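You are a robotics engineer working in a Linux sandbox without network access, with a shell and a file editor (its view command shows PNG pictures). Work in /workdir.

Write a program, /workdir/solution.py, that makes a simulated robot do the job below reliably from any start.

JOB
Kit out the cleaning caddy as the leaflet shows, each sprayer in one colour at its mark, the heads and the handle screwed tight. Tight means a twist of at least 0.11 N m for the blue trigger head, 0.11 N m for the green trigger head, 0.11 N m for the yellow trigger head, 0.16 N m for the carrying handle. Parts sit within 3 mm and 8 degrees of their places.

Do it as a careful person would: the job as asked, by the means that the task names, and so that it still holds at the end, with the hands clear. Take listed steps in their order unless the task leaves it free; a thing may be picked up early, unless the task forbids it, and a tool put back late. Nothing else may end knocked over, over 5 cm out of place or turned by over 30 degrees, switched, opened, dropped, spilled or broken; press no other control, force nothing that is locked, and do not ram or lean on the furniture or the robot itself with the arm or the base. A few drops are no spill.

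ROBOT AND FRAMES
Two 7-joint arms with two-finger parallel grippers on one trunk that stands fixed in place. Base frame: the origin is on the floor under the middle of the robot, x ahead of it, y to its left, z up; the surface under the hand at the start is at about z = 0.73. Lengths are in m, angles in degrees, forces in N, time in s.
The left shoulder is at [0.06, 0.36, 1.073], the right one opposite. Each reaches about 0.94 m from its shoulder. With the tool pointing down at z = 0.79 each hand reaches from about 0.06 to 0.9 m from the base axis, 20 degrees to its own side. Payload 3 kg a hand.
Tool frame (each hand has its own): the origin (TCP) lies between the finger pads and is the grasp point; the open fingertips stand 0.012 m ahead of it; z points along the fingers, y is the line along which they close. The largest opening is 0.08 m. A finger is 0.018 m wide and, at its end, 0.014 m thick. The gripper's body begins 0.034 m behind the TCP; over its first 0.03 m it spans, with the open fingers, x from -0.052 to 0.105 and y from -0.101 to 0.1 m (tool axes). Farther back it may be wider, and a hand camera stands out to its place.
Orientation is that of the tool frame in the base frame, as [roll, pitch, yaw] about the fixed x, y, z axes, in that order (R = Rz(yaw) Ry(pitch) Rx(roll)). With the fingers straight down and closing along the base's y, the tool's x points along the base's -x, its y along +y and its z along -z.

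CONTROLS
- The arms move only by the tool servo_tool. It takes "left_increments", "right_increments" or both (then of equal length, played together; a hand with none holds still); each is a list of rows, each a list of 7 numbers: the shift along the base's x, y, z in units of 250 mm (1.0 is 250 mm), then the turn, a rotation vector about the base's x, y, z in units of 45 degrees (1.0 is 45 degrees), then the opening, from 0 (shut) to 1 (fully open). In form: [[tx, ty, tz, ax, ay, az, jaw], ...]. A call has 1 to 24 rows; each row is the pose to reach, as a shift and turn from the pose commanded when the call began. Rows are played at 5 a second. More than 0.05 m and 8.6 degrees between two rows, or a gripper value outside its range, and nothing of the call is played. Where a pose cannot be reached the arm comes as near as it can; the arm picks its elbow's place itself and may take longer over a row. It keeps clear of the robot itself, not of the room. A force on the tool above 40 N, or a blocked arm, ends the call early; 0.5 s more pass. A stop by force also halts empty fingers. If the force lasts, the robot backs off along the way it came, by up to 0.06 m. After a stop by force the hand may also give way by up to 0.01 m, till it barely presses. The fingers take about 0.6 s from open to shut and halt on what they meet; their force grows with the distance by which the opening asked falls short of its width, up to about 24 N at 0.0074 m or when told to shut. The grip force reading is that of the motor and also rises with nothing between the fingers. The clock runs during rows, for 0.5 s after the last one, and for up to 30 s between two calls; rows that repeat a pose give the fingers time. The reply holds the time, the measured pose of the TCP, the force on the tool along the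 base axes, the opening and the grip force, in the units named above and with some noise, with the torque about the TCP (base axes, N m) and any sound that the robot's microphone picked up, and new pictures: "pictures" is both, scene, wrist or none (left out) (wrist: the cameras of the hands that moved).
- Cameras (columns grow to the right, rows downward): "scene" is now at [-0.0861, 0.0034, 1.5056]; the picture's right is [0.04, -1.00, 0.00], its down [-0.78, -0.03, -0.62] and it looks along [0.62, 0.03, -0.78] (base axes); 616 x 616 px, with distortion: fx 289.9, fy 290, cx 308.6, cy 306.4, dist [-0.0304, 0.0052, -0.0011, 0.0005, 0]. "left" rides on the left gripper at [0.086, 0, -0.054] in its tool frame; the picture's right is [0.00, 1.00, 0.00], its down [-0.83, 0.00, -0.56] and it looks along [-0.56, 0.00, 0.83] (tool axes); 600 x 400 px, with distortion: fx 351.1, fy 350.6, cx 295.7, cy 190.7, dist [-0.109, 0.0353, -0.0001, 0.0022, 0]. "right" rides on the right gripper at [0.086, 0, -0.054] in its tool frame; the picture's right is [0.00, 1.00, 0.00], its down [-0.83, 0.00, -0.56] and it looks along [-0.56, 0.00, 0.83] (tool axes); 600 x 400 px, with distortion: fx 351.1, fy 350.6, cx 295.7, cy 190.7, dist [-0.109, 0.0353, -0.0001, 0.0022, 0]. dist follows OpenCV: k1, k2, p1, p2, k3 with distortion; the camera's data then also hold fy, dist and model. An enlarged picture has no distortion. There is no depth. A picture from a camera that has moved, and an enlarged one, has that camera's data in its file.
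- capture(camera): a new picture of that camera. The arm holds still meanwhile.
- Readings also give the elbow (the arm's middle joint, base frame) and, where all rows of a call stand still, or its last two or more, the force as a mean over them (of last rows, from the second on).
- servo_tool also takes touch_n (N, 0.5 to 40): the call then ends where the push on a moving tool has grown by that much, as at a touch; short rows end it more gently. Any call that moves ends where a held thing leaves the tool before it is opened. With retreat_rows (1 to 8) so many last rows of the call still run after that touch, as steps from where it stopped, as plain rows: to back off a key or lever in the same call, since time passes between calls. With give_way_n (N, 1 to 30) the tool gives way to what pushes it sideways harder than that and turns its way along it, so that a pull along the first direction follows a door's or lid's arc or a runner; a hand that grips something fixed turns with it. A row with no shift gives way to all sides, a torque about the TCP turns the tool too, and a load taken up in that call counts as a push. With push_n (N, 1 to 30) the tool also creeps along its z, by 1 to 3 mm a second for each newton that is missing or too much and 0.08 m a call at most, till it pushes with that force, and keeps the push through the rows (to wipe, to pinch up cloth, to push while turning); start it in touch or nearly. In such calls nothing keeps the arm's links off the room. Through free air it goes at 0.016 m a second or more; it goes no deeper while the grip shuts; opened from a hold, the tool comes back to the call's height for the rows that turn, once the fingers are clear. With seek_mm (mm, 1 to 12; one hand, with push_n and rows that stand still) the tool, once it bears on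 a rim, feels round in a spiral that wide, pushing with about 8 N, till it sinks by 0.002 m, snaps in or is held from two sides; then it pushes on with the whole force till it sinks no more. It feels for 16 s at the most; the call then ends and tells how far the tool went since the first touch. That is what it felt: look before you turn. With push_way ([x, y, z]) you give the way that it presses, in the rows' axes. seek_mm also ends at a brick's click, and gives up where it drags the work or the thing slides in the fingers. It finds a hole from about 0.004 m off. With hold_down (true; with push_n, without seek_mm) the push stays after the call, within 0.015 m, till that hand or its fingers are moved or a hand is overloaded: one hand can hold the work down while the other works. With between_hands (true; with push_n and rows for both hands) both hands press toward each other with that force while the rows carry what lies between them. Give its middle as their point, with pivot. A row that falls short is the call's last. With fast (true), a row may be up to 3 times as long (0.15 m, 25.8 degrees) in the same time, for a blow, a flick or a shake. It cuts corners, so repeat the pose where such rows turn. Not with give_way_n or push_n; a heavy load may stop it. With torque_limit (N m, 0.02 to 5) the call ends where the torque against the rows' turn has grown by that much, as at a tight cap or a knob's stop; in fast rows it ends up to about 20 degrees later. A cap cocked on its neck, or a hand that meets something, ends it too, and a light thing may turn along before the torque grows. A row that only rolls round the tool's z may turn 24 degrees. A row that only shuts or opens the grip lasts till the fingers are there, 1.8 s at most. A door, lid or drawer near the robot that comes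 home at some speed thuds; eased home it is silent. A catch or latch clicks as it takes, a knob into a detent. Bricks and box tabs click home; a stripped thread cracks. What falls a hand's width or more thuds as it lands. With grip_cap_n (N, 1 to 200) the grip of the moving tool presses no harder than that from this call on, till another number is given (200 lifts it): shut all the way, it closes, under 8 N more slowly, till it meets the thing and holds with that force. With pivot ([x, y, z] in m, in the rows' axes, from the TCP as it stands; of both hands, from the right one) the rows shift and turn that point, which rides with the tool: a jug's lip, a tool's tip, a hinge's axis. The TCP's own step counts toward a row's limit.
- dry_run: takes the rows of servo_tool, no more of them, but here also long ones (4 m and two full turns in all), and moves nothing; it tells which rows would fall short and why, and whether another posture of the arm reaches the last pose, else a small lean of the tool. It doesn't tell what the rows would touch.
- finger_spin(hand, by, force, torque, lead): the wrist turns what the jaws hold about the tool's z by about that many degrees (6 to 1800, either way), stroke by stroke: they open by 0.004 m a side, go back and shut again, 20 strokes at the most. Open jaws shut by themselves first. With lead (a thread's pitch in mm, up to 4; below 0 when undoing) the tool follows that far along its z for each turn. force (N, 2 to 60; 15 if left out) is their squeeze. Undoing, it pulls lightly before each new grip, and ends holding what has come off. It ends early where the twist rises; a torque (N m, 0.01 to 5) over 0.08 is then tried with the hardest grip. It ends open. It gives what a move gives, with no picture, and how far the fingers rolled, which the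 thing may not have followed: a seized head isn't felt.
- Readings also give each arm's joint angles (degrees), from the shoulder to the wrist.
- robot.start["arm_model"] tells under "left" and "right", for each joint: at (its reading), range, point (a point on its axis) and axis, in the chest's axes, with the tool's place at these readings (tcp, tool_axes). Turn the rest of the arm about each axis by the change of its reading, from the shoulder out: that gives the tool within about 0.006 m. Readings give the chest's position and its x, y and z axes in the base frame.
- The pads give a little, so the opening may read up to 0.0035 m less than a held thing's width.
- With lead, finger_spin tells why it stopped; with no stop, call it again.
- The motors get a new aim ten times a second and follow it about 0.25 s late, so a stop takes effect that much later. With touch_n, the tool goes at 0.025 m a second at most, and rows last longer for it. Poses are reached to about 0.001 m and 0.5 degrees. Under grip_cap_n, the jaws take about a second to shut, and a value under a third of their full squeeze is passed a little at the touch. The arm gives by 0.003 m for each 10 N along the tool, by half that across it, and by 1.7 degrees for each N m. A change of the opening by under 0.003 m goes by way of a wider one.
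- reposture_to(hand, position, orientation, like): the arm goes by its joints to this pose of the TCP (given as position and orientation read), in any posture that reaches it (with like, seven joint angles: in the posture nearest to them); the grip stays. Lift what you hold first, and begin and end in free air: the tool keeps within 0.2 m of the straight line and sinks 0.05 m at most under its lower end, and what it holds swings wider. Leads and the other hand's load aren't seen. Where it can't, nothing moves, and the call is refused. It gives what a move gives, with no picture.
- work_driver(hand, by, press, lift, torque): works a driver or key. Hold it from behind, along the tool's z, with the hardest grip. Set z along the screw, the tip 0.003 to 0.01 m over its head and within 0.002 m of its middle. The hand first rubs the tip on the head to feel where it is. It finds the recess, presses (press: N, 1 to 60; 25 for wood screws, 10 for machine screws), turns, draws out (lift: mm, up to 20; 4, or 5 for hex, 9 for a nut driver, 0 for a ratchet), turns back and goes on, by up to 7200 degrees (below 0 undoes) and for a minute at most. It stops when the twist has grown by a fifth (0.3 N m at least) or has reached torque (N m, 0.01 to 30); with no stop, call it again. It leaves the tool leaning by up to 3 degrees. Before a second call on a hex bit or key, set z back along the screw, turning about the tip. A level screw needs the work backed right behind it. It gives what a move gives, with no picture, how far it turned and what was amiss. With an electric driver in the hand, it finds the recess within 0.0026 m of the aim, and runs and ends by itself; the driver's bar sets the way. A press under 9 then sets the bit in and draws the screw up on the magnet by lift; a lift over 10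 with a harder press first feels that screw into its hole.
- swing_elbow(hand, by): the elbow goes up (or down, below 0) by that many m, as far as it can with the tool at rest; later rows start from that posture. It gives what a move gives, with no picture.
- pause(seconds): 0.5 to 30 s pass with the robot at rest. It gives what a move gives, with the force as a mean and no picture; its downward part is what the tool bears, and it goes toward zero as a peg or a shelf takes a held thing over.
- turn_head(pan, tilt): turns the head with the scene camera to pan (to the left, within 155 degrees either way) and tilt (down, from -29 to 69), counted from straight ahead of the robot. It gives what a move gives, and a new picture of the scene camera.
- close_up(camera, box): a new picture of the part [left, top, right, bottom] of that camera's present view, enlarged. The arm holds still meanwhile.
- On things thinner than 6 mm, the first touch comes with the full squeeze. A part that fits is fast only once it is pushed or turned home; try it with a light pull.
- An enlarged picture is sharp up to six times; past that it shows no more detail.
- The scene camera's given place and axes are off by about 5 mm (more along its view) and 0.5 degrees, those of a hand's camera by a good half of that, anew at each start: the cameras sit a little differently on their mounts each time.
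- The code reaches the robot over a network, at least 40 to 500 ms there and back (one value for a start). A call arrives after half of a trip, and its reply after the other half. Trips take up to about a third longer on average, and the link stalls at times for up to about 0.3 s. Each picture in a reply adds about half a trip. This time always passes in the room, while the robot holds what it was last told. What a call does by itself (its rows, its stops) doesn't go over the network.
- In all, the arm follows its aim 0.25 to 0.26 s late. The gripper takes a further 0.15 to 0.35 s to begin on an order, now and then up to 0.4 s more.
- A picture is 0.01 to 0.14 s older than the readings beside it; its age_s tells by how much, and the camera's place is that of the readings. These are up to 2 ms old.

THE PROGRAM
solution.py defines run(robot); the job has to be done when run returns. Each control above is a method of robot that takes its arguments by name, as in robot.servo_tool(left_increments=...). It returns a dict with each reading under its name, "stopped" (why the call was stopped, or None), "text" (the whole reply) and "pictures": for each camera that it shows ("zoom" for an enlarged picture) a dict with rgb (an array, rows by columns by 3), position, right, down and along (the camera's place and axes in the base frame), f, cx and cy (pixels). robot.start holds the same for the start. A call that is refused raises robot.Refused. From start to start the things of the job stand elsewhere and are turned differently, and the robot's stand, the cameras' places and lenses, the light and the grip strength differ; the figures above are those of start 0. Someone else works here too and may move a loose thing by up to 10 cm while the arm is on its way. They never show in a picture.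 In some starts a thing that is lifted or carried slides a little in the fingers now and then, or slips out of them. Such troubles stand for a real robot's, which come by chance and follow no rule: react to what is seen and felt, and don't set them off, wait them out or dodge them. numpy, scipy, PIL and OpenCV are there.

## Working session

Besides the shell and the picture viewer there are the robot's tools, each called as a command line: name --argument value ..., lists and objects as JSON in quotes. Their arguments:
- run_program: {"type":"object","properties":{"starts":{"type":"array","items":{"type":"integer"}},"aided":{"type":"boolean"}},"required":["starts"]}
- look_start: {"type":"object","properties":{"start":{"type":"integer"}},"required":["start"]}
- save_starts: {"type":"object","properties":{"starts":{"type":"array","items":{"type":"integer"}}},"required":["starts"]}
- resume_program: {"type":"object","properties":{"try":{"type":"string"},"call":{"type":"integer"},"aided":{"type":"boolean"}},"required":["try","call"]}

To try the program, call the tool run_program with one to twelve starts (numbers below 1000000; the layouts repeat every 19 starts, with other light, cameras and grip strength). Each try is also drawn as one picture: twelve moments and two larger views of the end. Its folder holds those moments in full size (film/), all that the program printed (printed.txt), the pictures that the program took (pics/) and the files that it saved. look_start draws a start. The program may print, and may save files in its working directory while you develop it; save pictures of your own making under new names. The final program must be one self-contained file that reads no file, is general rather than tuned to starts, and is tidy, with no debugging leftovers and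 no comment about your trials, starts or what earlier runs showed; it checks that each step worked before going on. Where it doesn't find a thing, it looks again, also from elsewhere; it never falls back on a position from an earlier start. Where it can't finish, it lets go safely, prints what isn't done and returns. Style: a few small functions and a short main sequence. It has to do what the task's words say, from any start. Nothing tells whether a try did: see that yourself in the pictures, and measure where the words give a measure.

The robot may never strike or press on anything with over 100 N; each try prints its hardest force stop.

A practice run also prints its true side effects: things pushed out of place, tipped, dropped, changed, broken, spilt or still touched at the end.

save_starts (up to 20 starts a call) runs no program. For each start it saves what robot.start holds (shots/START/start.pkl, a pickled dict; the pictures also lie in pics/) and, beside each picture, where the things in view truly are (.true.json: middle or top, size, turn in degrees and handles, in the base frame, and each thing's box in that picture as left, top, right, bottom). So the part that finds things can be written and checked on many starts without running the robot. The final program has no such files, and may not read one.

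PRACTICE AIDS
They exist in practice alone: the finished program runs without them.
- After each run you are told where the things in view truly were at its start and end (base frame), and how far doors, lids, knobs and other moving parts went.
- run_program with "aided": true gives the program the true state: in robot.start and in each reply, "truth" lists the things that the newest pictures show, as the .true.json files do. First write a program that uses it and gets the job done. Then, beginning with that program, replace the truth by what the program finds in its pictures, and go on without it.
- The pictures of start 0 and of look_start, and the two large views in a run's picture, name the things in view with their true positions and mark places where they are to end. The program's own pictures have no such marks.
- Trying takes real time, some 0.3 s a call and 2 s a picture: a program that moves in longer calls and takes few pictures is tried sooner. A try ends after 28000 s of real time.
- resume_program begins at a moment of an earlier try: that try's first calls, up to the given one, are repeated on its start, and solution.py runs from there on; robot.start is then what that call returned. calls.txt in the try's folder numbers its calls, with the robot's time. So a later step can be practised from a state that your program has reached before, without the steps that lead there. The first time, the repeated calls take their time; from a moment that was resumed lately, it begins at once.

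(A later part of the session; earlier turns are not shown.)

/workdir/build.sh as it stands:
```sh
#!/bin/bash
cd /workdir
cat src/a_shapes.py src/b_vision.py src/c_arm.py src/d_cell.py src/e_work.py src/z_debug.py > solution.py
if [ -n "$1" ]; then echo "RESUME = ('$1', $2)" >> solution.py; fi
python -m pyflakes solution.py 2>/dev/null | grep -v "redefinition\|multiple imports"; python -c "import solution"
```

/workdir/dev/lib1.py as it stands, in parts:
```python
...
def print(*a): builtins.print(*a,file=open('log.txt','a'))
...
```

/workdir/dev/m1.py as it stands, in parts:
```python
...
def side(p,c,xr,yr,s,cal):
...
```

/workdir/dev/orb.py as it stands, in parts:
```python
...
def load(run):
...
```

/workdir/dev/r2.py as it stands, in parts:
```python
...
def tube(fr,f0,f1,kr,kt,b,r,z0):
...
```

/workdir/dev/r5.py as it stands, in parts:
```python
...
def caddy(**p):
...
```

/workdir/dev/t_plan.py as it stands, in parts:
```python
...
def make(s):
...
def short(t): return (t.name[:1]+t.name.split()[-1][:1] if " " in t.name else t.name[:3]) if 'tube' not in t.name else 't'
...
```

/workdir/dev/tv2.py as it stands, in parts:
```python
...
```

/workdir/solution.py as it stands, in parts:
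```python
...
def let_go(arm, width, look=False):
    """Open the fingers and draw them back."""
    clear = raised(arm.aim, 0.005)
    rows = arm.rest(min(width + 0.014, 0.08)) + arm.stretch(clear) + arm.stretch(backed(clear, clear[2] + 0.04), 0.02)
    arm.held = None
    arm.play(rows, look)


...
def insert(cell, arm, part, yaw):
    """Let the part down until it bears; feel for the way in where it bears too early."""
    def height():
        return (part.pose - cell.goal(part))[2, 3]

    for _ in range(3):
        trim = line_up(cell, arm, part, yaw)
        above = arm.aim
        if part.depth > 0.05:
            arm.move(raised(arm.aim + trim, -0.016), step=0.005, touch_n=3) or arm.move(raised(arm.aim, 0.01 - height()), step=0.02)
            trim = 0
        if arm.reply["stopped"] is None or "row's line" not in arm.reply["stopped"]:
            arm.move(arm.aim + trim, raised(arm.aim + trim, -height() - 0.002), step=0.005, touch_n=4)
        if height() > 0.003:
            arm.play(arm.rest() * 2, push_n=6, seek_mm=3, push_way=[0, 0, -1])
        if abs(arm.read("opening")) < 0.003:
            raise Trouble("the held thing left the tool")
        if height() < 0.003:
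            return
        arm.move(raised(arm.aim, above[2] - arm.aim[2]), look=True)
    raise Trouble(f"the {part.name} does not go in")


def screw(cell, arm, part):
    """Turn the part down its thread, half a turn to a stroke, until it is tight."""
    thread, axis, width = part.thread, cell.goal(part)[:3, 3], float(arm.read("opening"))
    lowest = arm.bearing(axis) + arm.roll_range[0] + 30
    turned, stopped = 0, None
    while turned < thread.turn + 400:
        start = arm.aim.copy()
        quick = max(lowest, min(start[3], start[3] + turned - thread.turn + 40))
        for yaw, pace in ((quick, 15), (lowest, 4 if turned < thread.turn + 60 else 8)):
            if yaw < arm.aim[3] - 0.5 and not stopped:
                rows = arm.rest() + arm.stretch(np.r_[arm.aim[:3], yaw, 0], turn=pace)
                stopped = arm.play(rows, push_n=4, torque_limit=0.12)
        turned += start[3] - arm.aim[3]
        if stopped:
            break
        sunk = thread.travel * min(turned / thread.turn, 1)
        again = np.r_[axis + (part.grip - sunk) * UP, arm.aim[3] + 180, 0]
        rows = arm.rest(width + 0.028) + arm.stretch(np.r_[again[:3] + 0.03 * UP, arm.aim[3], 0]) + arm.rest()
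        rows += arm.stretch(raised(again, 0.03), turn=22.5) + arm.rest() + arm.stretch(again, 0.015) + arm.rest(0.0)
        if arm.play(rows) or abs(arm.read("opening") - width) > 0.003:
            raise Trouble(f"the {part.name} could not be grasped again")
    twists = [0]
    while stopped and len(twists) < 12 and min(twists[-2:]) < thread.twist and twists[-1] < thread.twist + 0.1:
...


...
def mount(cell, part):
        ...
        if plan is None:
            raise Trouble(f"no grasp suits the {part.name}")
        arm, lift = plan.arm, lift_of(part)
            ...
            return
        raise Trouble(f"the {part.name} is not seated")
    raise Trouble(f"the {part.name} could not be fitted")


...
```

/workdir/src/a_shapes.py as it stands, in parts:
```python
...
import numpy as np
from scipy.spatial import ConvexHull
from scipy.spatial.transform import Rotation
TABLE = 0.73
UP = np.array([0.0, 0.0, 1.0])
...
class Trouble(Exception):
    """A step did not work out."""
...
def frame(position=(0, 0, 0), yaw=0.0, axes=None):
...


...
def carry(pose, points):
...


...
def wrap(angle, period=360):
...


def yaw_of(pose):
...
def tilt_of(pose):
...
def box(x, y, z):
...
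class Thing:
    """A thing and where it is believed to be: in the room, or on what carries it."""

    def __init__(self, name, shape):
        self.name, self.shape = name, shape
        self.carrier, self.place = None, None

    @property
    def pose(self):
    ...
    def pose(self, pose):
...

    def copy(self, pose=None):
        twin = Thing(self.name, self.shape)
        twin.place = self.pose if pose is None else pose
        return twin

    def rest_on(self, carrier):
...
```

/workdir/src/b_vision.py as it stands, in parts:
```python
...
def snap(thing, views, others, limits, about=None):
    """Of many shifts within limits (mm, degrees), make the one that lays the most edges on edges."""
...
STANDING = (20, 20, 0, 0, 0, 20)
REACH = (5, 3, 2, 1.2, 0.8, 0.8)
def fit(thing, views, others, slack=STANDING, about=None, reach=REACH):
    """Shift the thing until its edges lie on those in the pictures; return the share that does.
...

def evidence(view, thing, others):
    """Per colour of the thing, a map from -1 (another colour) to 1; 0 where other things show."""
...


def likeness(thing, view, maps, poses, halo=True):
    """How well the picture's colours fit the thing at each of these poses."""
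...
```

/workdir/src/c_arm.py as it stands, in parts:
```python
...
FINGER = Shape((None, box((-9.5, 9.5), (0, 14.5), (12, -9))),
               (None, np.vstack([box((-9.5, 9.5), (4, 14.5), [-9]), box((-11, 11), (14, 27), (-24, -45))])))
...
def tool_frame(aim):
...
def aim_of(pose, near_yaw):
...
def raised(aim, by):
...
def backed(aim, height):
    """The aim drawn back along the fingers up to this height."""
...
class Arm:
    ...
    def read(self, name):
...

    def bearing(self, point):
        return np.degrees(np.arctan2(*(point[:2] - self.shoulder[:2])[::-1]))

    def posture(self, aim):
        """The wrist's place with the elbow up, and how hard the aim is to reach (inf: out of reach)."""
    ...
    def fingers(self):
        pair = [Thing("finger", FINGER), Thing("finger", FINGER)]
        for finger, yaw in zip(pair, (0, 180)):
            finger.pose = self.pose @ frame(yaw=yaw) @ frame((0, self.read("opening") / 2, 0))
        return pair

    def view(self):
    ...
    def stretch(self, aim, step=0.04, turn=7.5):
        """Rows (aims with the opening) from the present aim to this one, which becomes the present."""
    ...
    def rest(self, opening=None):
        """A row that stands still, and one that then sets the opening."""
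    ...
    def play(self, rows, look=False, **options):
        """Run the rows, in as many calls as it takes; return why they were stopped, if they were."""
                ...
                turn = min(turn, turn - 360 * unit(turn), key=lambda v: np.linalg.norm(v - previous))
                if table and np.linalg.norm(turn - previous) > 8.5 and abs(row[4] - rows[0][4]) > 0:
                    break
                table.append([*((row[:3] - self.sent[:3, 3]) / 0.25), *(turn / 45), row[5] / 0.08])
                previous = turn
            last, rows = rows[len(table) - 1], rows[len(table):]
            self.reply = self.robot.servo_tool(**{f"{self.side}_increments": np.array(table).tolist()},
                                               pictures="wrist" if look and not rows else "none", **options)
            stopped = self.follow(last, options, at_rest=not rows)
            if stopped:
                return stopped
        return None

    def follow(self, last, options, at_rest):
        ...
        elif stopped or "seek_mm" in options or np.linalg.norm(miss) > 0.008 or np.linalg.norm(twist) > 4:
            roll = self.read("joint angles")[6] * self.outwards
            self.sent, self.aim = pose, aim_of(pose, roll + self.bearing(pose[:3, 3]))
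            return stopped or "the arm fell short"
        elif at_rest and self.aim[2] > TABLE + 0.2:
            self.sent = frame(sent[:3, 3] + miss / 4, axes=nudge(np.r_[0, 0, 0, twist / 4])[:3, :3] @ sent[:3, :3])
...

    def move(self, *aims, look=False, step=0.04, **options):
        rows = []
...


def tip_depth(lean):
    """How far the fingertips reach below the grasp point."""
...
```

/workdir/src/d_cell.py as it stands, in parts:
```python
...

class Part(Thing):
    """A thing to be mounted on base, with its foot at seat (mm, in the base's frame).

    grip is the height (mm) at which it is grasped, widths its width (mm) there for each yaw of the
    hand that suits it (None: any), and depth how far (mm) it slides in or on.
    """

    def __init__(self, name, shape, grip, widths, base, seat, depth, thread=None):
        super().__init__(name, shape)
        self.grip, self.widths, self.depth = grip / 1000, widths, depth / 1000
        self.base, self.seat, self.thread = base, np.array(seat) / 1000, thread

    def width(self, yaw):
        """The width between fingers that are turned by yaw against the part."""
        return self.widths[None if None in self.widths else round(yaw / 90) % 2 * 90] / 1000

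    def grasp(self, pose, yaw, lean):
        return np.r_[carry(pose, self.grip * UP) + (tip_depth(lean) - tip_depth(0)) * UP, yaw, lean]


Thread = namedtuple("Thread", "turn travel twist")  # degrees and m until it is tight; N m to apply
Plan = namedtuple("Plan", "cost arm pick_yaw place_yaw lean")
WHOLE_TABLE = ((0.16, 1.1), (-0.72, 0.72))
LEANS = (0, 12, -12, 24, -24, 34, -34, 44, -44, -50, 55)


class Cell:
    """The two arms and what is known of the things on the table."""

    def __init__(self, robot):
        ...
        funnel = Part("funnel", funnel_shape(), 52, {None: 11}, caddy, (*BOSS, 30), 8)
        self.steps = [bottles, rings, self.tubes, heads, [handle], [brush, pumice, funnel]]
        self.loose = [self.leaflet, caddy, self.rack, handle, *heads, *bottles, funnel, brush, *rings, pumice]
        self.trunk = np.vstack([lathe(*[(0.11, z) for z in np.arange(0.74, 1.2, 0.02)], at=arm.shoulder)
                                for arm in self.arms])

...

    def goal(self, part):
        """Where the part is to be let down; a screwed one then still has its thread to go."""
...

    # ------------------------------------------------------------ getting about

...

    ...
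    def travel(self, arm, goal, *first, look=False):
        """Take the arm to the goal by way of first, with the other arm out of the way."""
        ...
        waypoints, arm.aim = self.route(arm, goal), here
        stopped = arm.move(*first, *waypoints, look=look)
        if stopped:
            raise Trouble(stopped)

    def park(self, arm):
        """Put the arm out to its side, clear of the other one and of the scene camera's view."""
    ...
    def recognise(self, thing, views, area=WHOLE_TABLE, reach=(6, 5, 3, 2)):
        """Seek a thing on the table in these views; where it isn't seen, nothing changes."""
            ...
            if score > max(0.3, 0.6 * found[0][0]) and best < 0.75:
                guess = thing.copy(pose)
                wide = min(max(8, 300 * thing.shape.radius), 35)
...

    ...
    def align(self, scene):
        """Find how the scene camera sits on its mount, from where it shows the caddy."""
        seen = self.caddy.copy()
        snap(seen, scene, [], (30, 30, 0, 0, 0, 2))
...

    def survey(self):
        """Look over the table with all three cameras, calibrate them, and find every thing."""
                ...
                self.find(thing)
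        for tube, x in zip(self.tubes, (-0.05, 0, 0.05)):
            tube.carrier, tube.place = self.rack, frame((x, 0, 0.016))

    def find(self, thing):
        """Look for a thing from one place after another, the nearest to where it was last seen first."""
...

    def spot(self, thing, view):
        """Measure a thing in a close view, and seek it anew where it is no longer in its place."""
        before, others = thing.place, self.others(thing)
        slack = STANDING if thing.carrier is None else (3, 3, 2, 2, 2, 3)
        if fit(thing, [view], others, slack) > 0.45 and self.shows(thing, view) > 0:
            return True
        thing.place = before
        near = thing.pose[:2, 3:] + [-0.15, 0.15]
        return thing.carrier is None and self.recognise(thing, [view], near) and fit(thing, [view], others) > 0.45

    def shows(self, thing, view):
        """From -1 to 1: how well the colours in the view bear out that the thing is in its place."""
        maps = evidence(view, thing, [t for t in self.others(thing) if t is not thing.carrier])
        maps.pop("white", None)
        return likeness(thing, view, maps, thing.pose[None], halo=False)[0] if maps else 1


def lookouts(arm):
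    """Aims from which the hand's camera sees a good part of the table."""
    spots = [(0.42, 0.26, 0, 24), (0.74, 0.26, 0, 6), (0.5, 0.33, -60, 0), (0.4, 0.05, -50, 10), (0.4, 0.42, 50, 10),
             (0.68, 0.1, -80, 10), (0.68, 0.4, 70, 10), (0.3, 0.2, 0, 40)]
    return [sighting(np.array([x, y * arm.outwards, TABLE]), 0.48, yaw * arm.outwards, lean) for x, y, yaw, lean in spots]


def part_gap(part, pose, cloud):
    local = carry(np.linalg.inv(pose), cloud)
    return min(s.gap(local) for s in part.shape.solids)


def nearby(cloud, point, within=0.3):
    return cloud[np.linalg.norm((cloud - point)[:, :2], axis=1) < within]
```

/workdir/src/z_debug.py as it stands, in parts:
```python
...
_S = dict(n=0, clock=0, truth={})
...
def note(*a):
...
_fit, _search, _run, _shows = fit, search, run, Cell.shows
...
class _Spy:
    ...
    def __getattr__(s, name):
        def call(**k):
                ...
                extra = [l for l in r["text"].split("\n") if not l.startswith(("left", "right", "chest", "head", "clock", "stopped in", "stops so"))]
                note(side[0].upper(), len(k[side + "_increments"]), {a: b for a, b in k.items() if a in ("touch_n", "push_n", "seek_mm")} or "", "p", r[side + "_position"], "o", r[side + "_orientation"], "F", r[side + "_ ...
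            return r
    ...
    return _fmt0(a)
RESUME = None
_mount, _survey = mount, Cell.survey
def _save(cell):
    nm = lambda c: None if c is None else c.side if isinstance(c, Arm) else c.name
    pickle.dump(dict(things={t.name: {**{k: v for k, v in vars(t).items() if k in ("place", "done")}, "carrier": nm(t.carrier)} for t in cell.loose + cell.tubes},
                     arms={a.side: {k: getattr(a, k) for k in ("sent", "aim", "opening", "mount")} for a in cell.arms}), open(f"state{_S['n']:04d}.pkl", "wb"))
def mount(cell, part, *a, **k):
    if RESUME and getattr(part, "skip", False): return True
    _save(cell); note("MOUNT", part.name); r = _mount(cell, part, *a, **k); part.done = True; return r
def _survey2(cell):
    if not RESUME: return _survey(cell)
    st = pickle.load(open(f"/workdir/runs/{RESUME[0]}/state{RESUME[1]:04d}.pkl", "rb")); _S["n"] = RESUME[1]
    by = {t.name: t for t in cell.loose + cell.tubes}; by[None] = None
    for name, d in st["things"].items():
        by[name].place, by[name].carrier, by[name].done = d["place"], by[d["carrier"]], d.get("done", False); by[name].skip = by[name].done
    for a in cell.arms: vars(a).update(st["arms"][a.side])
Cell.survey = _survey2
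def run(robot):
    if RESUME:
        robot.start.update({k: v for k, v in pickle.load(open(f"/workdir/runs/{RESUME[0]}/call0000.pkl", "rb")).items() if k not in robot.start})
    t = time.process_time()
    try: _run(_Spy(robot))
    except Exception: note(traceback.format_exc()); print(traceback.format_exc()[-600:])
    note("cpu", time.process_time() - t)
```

```bash
cd /workdir && cp -r src src_old1 && python - <<'EOF'
def sub(path, old, new):
    s=open(path).read(); assert s.count(old)==1, (path, old, s.count(old)); open(path,'w').write(s.replace(old,new))
sub('src/a_shapes.py','''    def __init__(self, name, shape):
        self.name, self.shape = name, shape
        self.carrier, self.place = None, None
''','''    def __init__(self, name, shape, place=None, carrier=None):
        self.name, self.shape, self.place, self.carrier = name, shape, place, carrier
''')
sub('src/a_shapes.py','''    def copy(self, pose=None):
        twin = Thing(self.name, self.shape)
        twin.place = self.pose if pose is None else pose
        return twin
''','''    def at(self, place, carrier=None):
        """The same thing, imagined elsewhere."""
        return Thing(self.name, self.shape, place, carrier)
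''')
sub('src/b_vision.py','''def evidence(view''','''def measure(thing, view, others, slack, limits, about=None):
    """Fit the thing in one view; where that leaves doubt, also from the best shift within limits."""
    rival = thing.at(thing.pose)
    quality = fit(thing, [view], others, slack, about)
    if quality < 0.7:
        snap(rival, [view], others, limits, about)
        better = fit(rival, [view], others, slack, about)
        if better > quality + 0.08:
            thing.pose, quality = rival.pose, better
    return quality


def evidence(view''')
sub('src/c_arm.py','''        pair = [Thing("finger", FINGER), Thing("finger", FINGER)]
        for finger, yaw in zip(pair, (0, 180)):
            finger.pose = self.pose @ frame(yaw=yaw) @ frame((0, self.read("opening") / 2, 0))
        return pair
''','''        return [Thing("finger", FINGER, self.pose @ frame(yaw=yaw) @ frame((0, self.read("opening") / 2, 0)))
                for yaw in (0, 180)]
''')
sub('src/c_arm.py','''                if table and np.linalg.norm(turn - previous) > 8.5 and abs(row[4] - rows[0][4]) > 0:
                    break
''','''                if table and np.linalg.norm(turn - previous) > 8.5 and np.linalg.norm(turn[:2]) > 0.01:
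                    break
''')
sub('src/c_arm.py','''            self.reply = self.robot.servo_tool(**{f"{self.side}_increments": np.array(table).tolist()},
                                               pictures="wrist" if look and not rows else "none", **options)
''','''            try:
                self.reply = self.robot.servo_tool(**{f"{self.side}_increments": np.array(table).tolist()},
                                                   pictures="wrist" if look and not rows else "none", **options)
            except self.robot.Refused as refusal:
                self.go_on_from(self.sent)
                raise Trouble(str(refusal)) from refusal
''')
sub('src/c_arm.py','''            roll = self.read("joint angles")[6] * self.outwards
            self.sent, self.aim = pose, aim_of(pose, roll + self.bearing(pose[:3, 3]))
            return stopped or "the arm fell short"
''','''            self.go_on_from(pose)
            return stopped or "the arm fell short"
''')
sub('src/c_arm.py','''    def move(self, *aims''','''    def go_on_from(self, pose):
        roll = self.read("joint angles")[6] * self.outwards
        self.sent, self.aim = pose, aim_of(pose, roll + self.bearing(pose[:3, 3]))

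    def move(self, *aims''')

s=open('src/d_cell.py').read()
a=s.index('class Part(Thing):'); b=s.index('Thread = namedtuple')
s=s[:a]+'''class Part(Thing):
    """A thing to be mounted on base, with its foot at seat (mm, in the base's frame).

    grip is the height (mm) at which it is grasped, widths its width (mm) there for each yaw of the
    hand that suits it (None: any), and depth how far (mm) it slides in or on.
    """

    def __init__(self, name, shape, grip, widths, base, seat, depth, thread=None):
        super().__init__(name, shape)
        self.grip, self.widths, self.depth, self.thread = grip / 1000, widths, depth / 1000, thread
        self.seat = self.entry = self.at(frame(np.array(seat) / 1000), base)
        if thread:
            self.entry = self.at(self.seat.place @ frame(thread.travel * UP, thread.turn), base)
        self.hanger, self.turned = None, 0

    def width(self, yaw):
        """The width between fingers that are turned by yaw against the part."""
        return self.widths[None if None in self.widths else round(yaw / 90) % 2 * 90] / 1000

    def grasp(self, pose, yaw, lean):
        return np.r_[carry(pose, self.grip * UP) + (tip_depth(lean) - tip_depth(0)) * UP, yaw, lean]

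    def lift(self, site):
        """How far the part has to rise straight up from a site to come free."""
        return 0.008 if site.carrier is None else self.depth + 0.006


'''+s[b:]
a=s.index('    def goal(self, part):'); b=s.index('    # ------------------------------------------------------------ getting about')
s=s[:a]+s[b:]
s=s.replace('''        self.trunk = np.vstack(''','''        for tube, x in zip(self.tubes, (-0.05, 0, 0.05)):
            tube.hanger = tube.at(frame((x, 0, 0.016)), self.rack)
        self.missing = []
        self.trunk = np.vstack(''')
s=s.replace('''        for tube, x in zip(self.tubes, (-0.05, 0, 0.05)):
            tube.carrier, tube.place = self.rack, frame((x, 0, 0.016))
''','''        for tube in self.tubes:
            tube.carrier, tube.place = self.rack, tube.hanger.place
''')
s=s.replace('thing.copy(pose)','thing.at(pose)').replace('self.caddy.copy()','self.caddy.at(self.caddy.pose)')
a=s.index('    def spot(self, thing, view):'); b=s.index('def lookouts(arm):')
s=s[:a]+'''    def spot(self, thing, view):
        """Measure a thing in a close view, and seek it anew where it is no longer in its place."""
        before, others = thing.place, self.others(thing)
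        if thing.carrier:
            quality = measure(thing, view, others, (3, 3, 2, 2, 2, 5), (5, 5, 4, 0, 0, 10))
        else:
            quality = measure(thing, view, others, STANDING, (14, 14, 0, 0, 0, 14))
        quality *= self.shows(thing, view) > 0
        if quality < 0.55 and not thing.carrier:
            first = thing.place
            if self.recognise(thing, [view], before[:2, 3:] + [-0.15, 0.15]) and fit(thing, [view], others) > max(quality + 0.08, 0.45):
                return True
            thing.place = first
        if quality < 0.35:
            thing.place = before
        return quality >= 0.35

    def confirm(self, thing, view, within):
        """Measure a thing that has to be within this distance of where it was believed to be."""
        before = carry(thing.pose, thing.shape.corners)
        if not self.spot(thing, view):
            self.missing.append(thing)
            raise Trouble(f"the {thing.name} is gone from its place")
        moved = np.linalg.norm(carry(thing.pose, thing.shape.corners) - before, axis=1)
        if thing.shape.period and moved.mean() > 2 * within or np.linalg.norm(carry(thing.pose, thing.shape.corners).mean(0) - before.mean(0)) > within:
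            raise Trouble(f"the {thing.name} has moved")

    def look_around(self, view, spot, *leave_out):
        """Make sure that the things near a spot still stand where they did."""
        for thing in self.others(self.leaflet, *leave_out):
            if not thing.carrier and np.linalg.norm((thing.pose[:3, 3] - spot)[:2]) < 0.25 and self.shows(thing, view) < -0.3:
                self.confirm(thing, view, 0.01)

    def shows(self, thing, view):
        """From -1 to 1: how well the colours in the view bear out that the thing is in its place."""
        maps = evidence(view, thing, [t for t in self.others(thing) if t is not thing.carrier])
        maps.pop("white", None)
        return likeness(thing, view, maps, thing.pose[None], halo=False)[0] if maps else 1


'''+s[b:]
open('src/d_cell.py','w').write(s)
EOF
cat > src/e_work.py <<'EOF'


# ---------------------------------------------------------------- choosing a grasp

def strain(arm, part, site, yaw, lean, cloud):
    """How awkward it is to hold the part at a site in this way and to lift it away (inf: impossible)."""
    grasp = part.grasp(site.pose, yaw, lean)
    free = raised(grasp, part.lift(site))
    path = [grasp, free, backed(free, free[2] + 0.04), backed(free, TABLE + 0.16 + part.grip)]
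    cost = max(arm.posture(aim)[1] for aim in path)
    if cost == np.inf:
        return cost
    opening = part.width(yaw - yaw_of(site.pose)) + 0.016
    gaps = np.min([arm.gaps(aim, opening, cloud) for aim in path[:2]], axis=0)
    if lean and gaps.min() >= 0.004:
        grip = np.linalg.inv(tool_frame(grasp)) @ site.pose
        gaps = np.r_[gaps, min(part_gap(part, tool_frame(aim) @ grip, cloud)
                               for aim in np.linspace(free, path[3], 7)[1:])]
    return np.inf if gaps.min() < 0.004 else cost + np.sum(np.maximum(2.2 - gaps / 0.01, 0) ** 2)


def plan_move(cell, part, start, goal, leans=LEANS):
    """The easiest way to take the part from one site to another, or None."""
    best, cloud = Plan(np.inf, *[None] * 4), cell.cloud(part)
    here, there = nearby(cloud, start.pose[:3, 3]), nearby(cloud, goal.pose[:3, 3])
    turn, period = yaw_of(goal.pose) - yaw_of(start.pose), part.shape.period or 15
    holds = range(0, 360, 15) if None in part.widths else [y + half for y in part.widths for half in (0, 180)]
    for lean, arm in itertools.product(leans, cell.arms):
        base = (abs(lean) / 14) ** 1.5 + (0 if arm.aim[1] * arm.outwards < 0.42 else 0.7)
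        if base >= best.cost:
            continue
        taking = lru_cache(None)(lambda yaw: strain(arm, part, start, yaw, lean, here))
        putting = lru_cache(None)(lambda yaw: strain(arm, part, goal, yaw, lean, there))
        for pick_yaw in [wrap(yaw_of(start.pose) + hold) + lap for hold in holds for lap in (-360, 0, 360)]:
            if abs(pick_yaw) > 270 or base + taking(pick_yaw) >= best.cost:
                continue
            for place_yaw in np.arange(wrap(pick_yaw + turn, period) - 360, 360, period).round(6):
                cost = base + taking(pick_yaw) + (abs(place_yaw - pick_yaw) + abs(pick_yaw - arm.aim[3])) / 200
                if cost < best.cost and cost + putting(place_yaw) < best.cost:
                    best = Plan(cost + putting(place_yaw), arm, pick_yaw, place_yaw, lean)
    return best if best.arm else None


def spare_sites(cell, part, count=4):
    """Places where the part can be put down for a while, the roomiest first."""
    if part.hanger:
        return [part.hanger]
    spots = box(np.arange(0.32, 0.73, 0.04), np.arange(-0.44, 0.45, 0.04), [TABLE])
    room = cKDTree(cell.cloud(part)[:, :2]).query(spots[:, :2])[0]
    merit = np.minimum(room, 0.14) - 0.1 * np.linalg.norm(spots - (0.48, part.pose[1, 3] / 2, TABLE), axis=1)
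    merit[room < part.shape.radius + 0.025] = -np.inf
    sites = []
    for _ in range(count):
        spot = spots[merit.argmax()]
        if merit.max() > -np.inf:
            sites += [part.at(frame(spot, yaw)) for yaw in range(0, part.shape.period or 1, 45)]
        merit[np.linalg.norm(spots - spot, axis=1) < 0.15] = -np.inf
    return sites


def plan_detour(cell, part):
    """A move that lets the part be mounted: to a spare site, or of a neighbour out of its way."""
    for site in spare_sites(cell, part):
        if (first := plan_move(cell, part, part, site)) is None:
            continue
        if plan_move(cell, part, site, part.entry):
            return part, site, first
    neighbours = [t for t in cell.others(part) if isinstance(t, Part) and not t.carrier]
    for other in sorted(neighbours, key=lambda t: np.linalg.norm((t.pose - part.pose)[:2, 3]) - t.shape.top / 2):
        for site in spare_sites(cell, other, 2):
            if np.linalg.norm((site.pose - part.pose)[:2, 3]) > 0.15 and (plan := plan_move(cell, other, other, site)):
                return other, site, plan
    raise Trouble(f"no grasp suits the {part.name}")


# ---------------------------------------------------------------- picking and placing

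def take(cell, part, plan):
    """Grasp the part, by what the hand's camera shows on the way down."""
    arm, planned = plan.arm, part.pose
    width = part.width(plan.pick_yaw - yaw_of(planned))

    def grasp():
        turn = wrap(yaw_of(part.pose) - yaw_of(planned)) if part.shape.period else 0
        return part.grasp(part.pose, plan.pick_yaw + turn, plan.lean)

    def hover():
        return backed(grasp(), grasp()[2] + 0.04)

    arm.opening = min(width + 0.016, 0.08)
    cell.travel(arm, hover(), look=True)
    view = arm.view()
    for thing in filter(None, (part.carrier, part)):
        cell.confirm(thing, view, 0.008)
    cell.look_around(view, part.pose[:3, 3], part, part.carrier)
    if arm.move(hover(), grasp(), step=0.005, touch_n=6, look=True) and arm.aim[2] > grasp()[2] + 0.003:
        raise Trouble(f"the hand met something on its way to the {part.name}")
    cell.confirm(part, arm.view(), 0.003)
    arm.play(arm.rest(0.0))
    if abs(arm.read("opening") - width) > 0.004:
        raise Trouble(f"the {part.name} is not between the fingers")
    part.rest_on(arm)
    part.place[1, 3] -= carry(part.place, part.grip * UP)[1]
    arm.held = part


def let_go(arm, look=False):
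    """Open the fingers and draw them back."""
    clear = raised(arm.aim, 0.005)
    rows = arm.rest(min(arm.read("opening") + 0.014, 0.08))
    rows += arm.stretch(clear) + arm.stretch(backed(clear, clear[2] + 0.04), 0.02)
    arm.held = None
    arm.play(rows, look)


def holding(arm, site, yaw):
    """The aim, near this yaw, at which the held part is just over the site."""
    part, goal = arm.held, site.pose
    near = yaw_of(tool_frame(np.r_[arm.aim[:3], yaw, arm.aim[4]]) @ part.place)
    spin = near + (wrap(yaw_of(goal) - near, part.shape.period) if part.shape.period else 0)
    aim = aim_of(frame(goal[:3, 3], spin) @ np.linalg.inv(part.place), yaw)
    aim[:3] += goal[:3, 3] - (tool_frame(aim) @ part.place)[:3, 3]
    return raised(aim, part.lift(site))


def line_up(cell, arm, site):
    """Bring the held part's foot just over the site, by what the camera shows of both."""
    part, base = arm.held, site.carrier
    for _ in range(3):
        view, before = arm.view(), part.place
        if measure(part, view, cell.others(part), (3, 0.3, 4, 0.3, 4, 1), (10, 0, 12, 0, 20, 0), arm.pose) < 0.35:
            part.place = before
        if base:
            cell.confirm(base.carrier or base, view, 0.01)
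        if base and base.carrier:
            fit(base, [view], cell.others(base), (1, 1, 0, 0, 0, 1), reach=REACH[1:])
        aim = holding(arm, site, arm.aim[3])
        rough = np.linalg.norm((aim - arm.aim)[:3]) > 0.003 or np.abs(aim - arm.aim)[3:].max() > 2
        cell.expect(arm.move(aim, step=0.01, look=rough))
        if not rough:
            return


def insert(cell, arm, site):
    """Let the held part down until it bears; feel for the way in where it bears too early."""
    part = arm.held

    def miss():
        return (part.pose - site.pose)[:3, 3]

    for _ in range(3):
        line_up(cell, arm, site)
        above = arm.aim - np.r_[0.7 * np.clip(miss()[:2], -0.0015, 0.0015), 0, 0, 0]
        note("above", part.name, miss() * 1000)
        arm.move(above, raised(above, -miss()[2] - 0.002), step=0.005, touch_n=4)
        note("touch", part.name, miss() * 1000)
        if miss()[2] > 0.003 and site.carrier and arm.grips():
            arm.play(arm.rest() * 2, push_n=6, seek_mm=3, push_way=[0, 0, -1])
            note("sought", part.name, miss() * 1000)
        if not arm.grips():
            raise Trouble(f"the {part.name} slipped out")
        if miss()[2] < 0.003:
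            return
        cell.expect(arm.move(raised(arm.aim, above[2] - arm.aim[2]), look=True))
    raise Trouble(f"the {part.name} does not go in")


def release(cell, arm, part, site):
    """Let go of the part and measure whether it sits at the site."""
    turn = wrap(yaw_of(part.pose) - yaw_of(site.pose), part.shape.period) if part.shape.period else 0
    part.carrier, part.place = site.carrier, site.place @ frame(yaw=turn)
    let_go(arm, look=True)
    view, upright = arm.view(), part.place
    if site.carrier:
        cell.spot(site.carrier.carrier or site.carrier, view)
    quality = measure(part, view, cell.others(part), (2, 2, 2, 2, 2, 10), (5, 5, 12, 10, 10, 10))
    off = (part.pose - site.pose)[:3, 3]
    note("settled", part.name, quality, off * 1000, tilt_of(part.pose), wrap(yaw_of(part.pose) - yaw_of(site.pose)))
    if quality < 0.3:
        cell.missing.append(part)
    if quality < 0.3 or np.linalg.norm(off) > 0.0045 or tilt_of(part.pose) > 6:
        raise Trouble(f"the {part.name} is not seated")
    part.place = upright
    fit(part, [view], cell.others(part), (1, 1, 0, 0, 0, 5), reach=REACH[1:])


def move(cell, part, site, plan):
    """Fetch the part and let it down at the site, still holding it."""
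    arm, lift = plan.arm, part.lift(part)
    take(cell, part, plan)
    cell.travel(arm, holding(arm, site, plan.place_yaw), raised(arm.aim, lift), look=True)
    insert(cell, arm, site)


# ---------------------------------------------------------------- screwing

def stroke(arm, part):
    """Turn the part as far as the wrist goes, slowly toward the thread's end; tell whether it stopped."""
    lowest, left = arm.bearing(arm.aim) + arm.roll_range[0] + 30, part.thread.turn - part.turned
    start, stopped = arm.aim[3], None
    for yaw, pace in ((max(lowest, start - left + 40), 15), (lowest, 4 if left > -60 else 8)):
        if yaw < arm.aim[3] - 0.5 and not stopped:
            rows = arm.stretch(np.r_[arm.aim[:4], 0]) + arm.stretch(np.r_[arm.aim[:3], yaw, 0], turn=pace)
            stopped = arm.play(rows, push_n=4, torque_limit=0.12)
    part.turned += start - arm.aim[3]
    return stopped


def regrasp(arm, part):
    """Let go, turn the hand back by half a turn above the part, and grasp it again."""
    width = arm.read("opening")
    unturned = part.thread.travel * max(1 - part.turned / part.thread.turn, 0)
    again = part.grasp(part.seat.pose @ frame(unturned * UP), arm.aim[3] + 180, 0)
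    rows = arm.rest(width + 0.028) + arm.stretch(raised(again, 0.03) - [0, 0, 0, 180, 0]) + arm.rest()
    rows += arm.stretch(raised(again, 0.03), turn=22.5) + arm.rest() + arm.stretch(again, 0.015) + arm.rest(0.0)
    if arm.play(rows) or abs(arm.read("opening") - width) > 0.003:
        raise Trouble(f"the {part.name} could not be grasped again")


def tighten(arm, part):
    """Turn on in small steps until the twist is ample; tell whether it came to be."""
    twists, wanted = [0], part.thread.twist
    while len(twists) < 10 and min(twists[-2:]) < wanted and twists[-1] < wanted + 0.1:
        arm.play(arm.stretch(np.r_[arm.aim[:3], arm.aim[3] - 2.5, 0]) + arm.rest())
        twists.append(arm.read("ft_torque")[2])
        part.turned += 2.5
    note("tightened", part.name, part.turned, twists)
    return twists[-1] >= wanted


def screw(arm, part):
    """Turn the held part down its thread, half a turn to a stroke, until it is tight."""
    while part.turned < part.thread.turn + 400:
        if stroke(arm, part) and tighten(arm, part):
            return
        regrasp(arm, part)
    part.turned = 0
    raise Trouble(f"the thread of the {part.name} does not take")


# ---------------------------------------------------------------- the job

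def mount(cell, part, plan):
    """Fetch the part, fit it and, where it has a thread, screw it tight."""
    arm = plan.arm
    if not part.turned:
        move(cell, part, part.entry, plan)
    if part.thread:
        askew = abs(arm.aim[4]) > 2.5 or np.linalg.norm((arm.pose - part.pose)[:2, 3]) > 0.003
        if arm.held and askew:
            release(cell, arm, part, part.entry)
        if not arm.held:
            plan = plan_move(cell, part, part, part, (0,))
            if plan is None:
                raise Trouble(f"no hand can turn the {part.name}")
            take(cell, part, plan)
        arm = plan.arm
        screw(arm, part)
    release(cell, arm, part, part.seat)


def advance(cell, todo):
    """Mount one of these parts, or make way for one."""
    plans = []
    for part in todo:
        if plan := plan_move(cell, part, part, part.entry):
            plans.append((plan, part))
            if plan.cost < 4 or part.seat.carrier is cell.caddy and part not in cell.steps[0]:
                break
    if plans:
        plan, part = min(plans, key=lambda pair: pair[0].cost)
        note("plan", part.name, plan.arm.side, plan.cost, plan[2:])
        mount(cell, part, plan)
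        todo.remove(part)
    else:
        part, site, plan = plan_detour(cell, todo[0])
        note("detour", part.name, site.pose[:2, 3], plan.arm.side, plan.cost, plan[2:])
        move(cell, part, site, plan)
        release(cell, plan.arm, part, site)


def put_aside(cell, arm):
    """Put the held part down at a spare site."""
    part, cloud = arm.held, cell.cloud(arm.held)
    options = [(site, aim) for site in spare_sites(cell, part)
               for aim in (holding(arm, site, arm.aim[3] + turn) for turn in range(-180, 181, 30))]
    site, aim = min(options, key=lambda option: arm.posture(option[1])[1] + abs(option[1][3] - arm.aim[3]) / 100
                    + 1000 * max(0.02 - arm.gaps(option[1], 0.06, cloud).min(), 0))
    cell.travel(arm, aim, look=True)
    insert(cell, arm, site)
    release(cell, arm, part, site)


def recover(cell):
    """After a setback: empty the hands safely, and find what has gone missing."""
    for arm in cell.arms:
        part = arm.held
        if part and part.turned:
            part.rest_on(part.seat.carrier)
            arm.held = None
        elif part and not arm.grips():
            part.rest_on(None)
            cell.missing.append(part)
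            arm.held = None
        if not arm.held and arm.opening == 0:
            let_go(arm)
    while cell.missing:
        cell.find(cell.missing[0])
        cell.missing.pop(0)
    for arm in cell.arms:
        if arm.held:
            put_aside(cell, arm)


def work(cell):
    """Take the leaflet's steps in their order, recovering from setbacks."""
    cell.survey()
    for todo in cell.steps:
        for attempt in range(15):
            try:
                recover(cell)
                if todo:
                    advance(cell, todo)
            except Trouble as trouble:
                print(f"Setback: {trouble}.")
                note("SETBACK", trouble)
            if not todo:
                break
        else:
            raise Trouble("too many setbacks")


def run(robot):
    cell = Cell(robot)
    try:
        work(cell)
    except Trouble as trouble:
        print(f"Stopped: {trouble}. Not done: {', '.join(part.name for step in cell.steps for part in step)}.")
    for arm in cell.arms:
        cell.park(arm)
EOF
python - <<'EOF'
def sub(path, old, new):
    s=open(path).read(); assert s.count(old)==1, (path, old, s.count(old)); open(path,'w').write(s.replace(old,new))
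sub('/workdir/src/a_shapes.py','from scipy.spatial import ConvexHull','from scipy.spatial import ConvexHull, cKDTree')
sub('/workdir/src/c_arm.py','''    def bearing(self''','''    def grips(self):
        return self.read("opening") > 0.004

    def bearing(self''')
sub('/workdir/src/d_cell.py','''        stopped = arm.move(*first, *waypoints, look=look)
        if stopped:
            raise Trouble(stopped)
''','''        self.expect(arm.move(*first, *waypoints, look=look))

    @staticmethod
    def expect(stopped):
        if stopped:
            raise Trouble(stopped)
''')
sub('/workdir/src/d_cell.py','self.steps = [bottles, rings, self.tubes, heads','self.steps = [bottles, rings, list(self.tubes), heads')
s=open('/workdir/src/z_debug.py').read()
a=s.index('RESUME = None')
s=s[:a]+'''RESUME = None
_advance, _survey = advance, Cell.survey
def _save(cell):
    nm = lambda c: None if c is None else c.side if isinstance(c, Arm) else c.name
    pickle.dump(dict(things={t.name: {**{k: v for k, v in vars(t).items() if k in ("place", "turned")}, "carrier": nm(t.carrier)} for t in cell.loose + cell.tubes},
                     todo=[p.name for s in cell.steps for p in s],
                     arms={a.side: {k: getattr(a, k) for k in ("sent", "aim", "opening", "mount")} for a in cell.arms}), open(f"state{_S['n']:04d}.pkl", "wb"))
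def advance(cell, todo):
    _save(cell); note("ADVANCE"); return _advance(cell, todo)
def _survey2(cell):
    if not RESUME: return _survey(cell)
    st = pickle.load(open(f"/workdir/runs/{RESUME[0]}/state{RESUME[1]:04d}.pkl", "rb")); _S["n"] = RESUME[1]
    by = {t.name: t for t in cell.loose + cell.tubes}; by[None] = None
    for name, d in st["things"].items():
        vars(by[name]).update({**d, "carrier": by[d["carrier"]]})
    for s in cell.steps: s[:] = [p for p in s if p.name in st["todo"]]
    for a in cell.arms: vars(a).update(st["arms"][a.side])
Cell.survey = _survey2
def run(robot):
    if RESUME:
        robot.start.update({k: v for k, v in pickle.load(open(f"/workdir/runs/{RESUME[0]}/call0000.pkl", "rb")).items() if k not in robot.start})
    t = time.process_time()
    try: _run(_Spy(robot))
    except Exception: note(traceback.format_exc()); print(traceback.format_exc()[-600:])
    note("cpu", time.process_time() - t)
'''
open('/workdir/src/z_debug.py','w').write(s)
EOF
cd /workdir && ./build.sh; cat dev/t_plan.py dev/plan.sh
```

```text
import sys; sys.path.insert(0,'dev')
from tv2 import *
exec(src('a_shapes','b_vision','c_arm','d_cell','e_work')); g=globals()
def note(*a): pass
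X={}
for f in glob.glob('dev/extra?.pkl'): X.update(pickle.load(open(f,'rb')))
class Fake:
    def __init__(s,st): s.start=st
def make(s):
    cell=Cell(Fake(pickle.load(open(f'shots/{s}/start.pkl','rb'))))
    for t in cell.loose: t.pose=X[s,t.name]
    for tube,x in zip(cell.tubes,(-0.05,0,0.05)): tube.carrier,tube.place=cell.rack,frame((x,0,0.016))
    return cell
def short(t): return (t.name[:1]+t.name.split()[-1][:1] if " " in t.name else t.name[:3]) if 'tube' not in t.name else 't'
if __name__=='__main__':
  for s in eval(sys.argv[1]):
    cell=make(s); out=[]; t0=time.process_time()
    for step in cell.steps:
        for p in step:
            pl=plan_move(cell,p,cell.goal(p))
            out.append(short(p)+(':NONE' if pl is None else f':{pl.arm.side[0]}{pl.cost:.0f}'+(f'/{pl.lean}' if pl.lean else '')))
            p.carrier=None; p.place=frame(carry(p.base.pose,p.seat),yaw_of(cell.caddy.pose)); p.rest_on(p.base)
    print(s,f'{time.process_time()-t0:.0f}s',' '.join(out),flush=True)
export OMP_NUM_THREADS=1 OPENBLAS_NUM_THREADS=1; (python dev/t_plan.py "range(7)" > dev/o1.txt 2>&1 & python dev/t_plan.py "range(7,14)" > dev/o2.txt 2>&1; wait); cat dev/o1.txt dev/o2.txt
```

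```bash
cd /workdir && python - <<'EOF'
s=open('dev/t_plan.py').read()
a=s.index("if __name__")
s=s[:a]+'''def tag(p,pl): return short(p)+f':{pl.arm.side[0]}{pl.cost:.0f}'+(f'/{pl.lean}' if pl.lean else '')
def mount(cell,p,pl):
    out.append(tag(p,pl)); p.carrier,p.place=p.seat.carrier,p.seat.place
    if p.thread and pl.lean: q=plan_move(cell,p,p,p,(0,)); out.append('('+(tag(p,q) if q else 'NONE')+')')
def move(cell,p,site,pl): out.append('DETOUR '+tag(p,pl)); p.carrier,p.place=site.carrier,site.place
def release(*a): pass
if __name__=='__main__':
  for s in eval(sys.argv[1]):
    cell=make(s); out=[]; t0=time.process_time()
    try:
      for step in cell.steps:
        for k in range(7):
            if step: advance(cell,step)
    except Trouble as e: out.append(str(e))
    print(s,f'{time.process_time()-t0:.0f}s',' '.join(out),flush=True)
'''
open('dev/t_plan.py','w').write(s)
EOF
bash dev/plan.sh
```

```text
0 8s bb:l0 gb:l0 yb:l0 br:l1 gr:l1 yr:l1 t:l0 t:l0 t:l0 bh:r1 gh:r1 yh:r12/34 (yh:r0) han:r0 bru:r4 pum:r7/34 fun:l12/55
1 8s bb:l1 gb:l2 yb:l1 gr:l2 yr:l2 br:l5/24 t:l1 t:l1 t:l1 bh:r0 gh:l4 yh:r1 han:r0 bru:r2/-12 pum:l10/44 fun:r8/-44
2 16s bb:l0 gb:l0 yb:l0 br:l1 yr:l1 gr:r4 t:l0 t:l0 t:l0 gh:r5/12 (gh:r0) yh:l6/-12 (yh:r0) bh:r7/24 (bh:r0) han:r1 bru:l2/-12 fun:r12/55 no grasp suits the pumice
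3 14s bb:l0 gb:l0 yb:l1/12 gr:l1 yr:l1 br:l4/24 t:l0 t:l0 t:l0 bh:l1 gh:r1 yh:r6/-12 (yh:l0) han:r0 bru:l2/-12 pum:r6/34 DETOUR fun:r0 fun:l11/-44
4 6s bb:l0 gb:l0 yb:l1/12 br:l1 gr:l1 yr:l1 t:l0 t:l0 t:l0 gh:r2 yh:l3 bh:r10/24 (bh:l0) han:l0 bru:r2 pum:l8/-34 fun:r13/55
5 8s bb:l2/12 gb:l1 yb:l0 br:r2 gr:l1 yr:r3 t:l0 t:l0 t:l0 gh:r1 yh:l1 bh:l5 han:r1 bru:r5/24 pum:l9/34 fun:l11/-44
6 7s bb:l0 gb:l0 yb:l0 br:l1 gr:r1 yr:r3 t:l0 t:l0 t:l0 gh:r1 yh:l2 bh:r5/12 (bh:l0) han:r1 bru:r2/-12 fun:r8/-44 DETOUR pum:r1 pum:r10/55
7 8s gb:l0 yb:r0 bb:l5/34 br:l1 gr:l1 yr:l3/12 t:l0 t:l0 t:l0 gh:l3 yh:l3 bh:l9/24 (bh:l0) han:l0 bru:r2/-12 fun:r8/-44 DETOUR pum:r2 pum:l9/44
8 8s bb:l0 gb:l0 yb:l1/12 br:l1 gr:l4 yr:r4 t:l0 t:l0 t:l0 gh:r2 yh:r1 bh:l7/24 (bh:l0) han:r0 bru:r2/-12 pum:r7/34 fun:r12/55
9 8s bb:r1 gb:r1 yb:r0 br:l2 gr:r1 yr:r1 t:l1 t:l1 t:l1 bh:r1 gh:r1 yh:r7/24 (yh:r0) han:r1 bru:r2/-12 pum:r7/34 fun:l12/55
10 6s bb:l0 gb:l3/-24 yb:l0 br:l1 gr:l1 yr:l1 t:l0 t:l0 t:l0 bh:r0 gh:r0 yh:r0 han:r0 bru:r2/-12 pum:r6/-34 fun:r8/-44
11 7s bb:l0 gb:r0 yb:l0 br:l3/12 gr:r1 yr:r1 t:r0 t:l0 t:l0 yh:l1 gh:r7/24 (gh:l0) bh:r8/-12 (bh:l0) han:r1 bru:r2/-12 pum:r6/-34 fun:r8/-44
12 7s bb:l0 gb:l0 yb:l0 br:l1 gr:l1 yr:l1 t:l0 t:l0 t:l0 bh:r0 gh:r0 yh:l0 han:r0 bru:r7 pum:r6/34 fun:r9/-44
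13 8s bb:l0 gb:l0 yb:r0 br:l1 gr:l1 yr:r1 t:l0 t:l0 t:l0 gh:l4 yh:r6/12 (yh:r0) bh:r9/24 (bh:r0) han:r1 bru:r3/-12 fun:r14/55 DETOUR pum:r2 pum:r7/34
```

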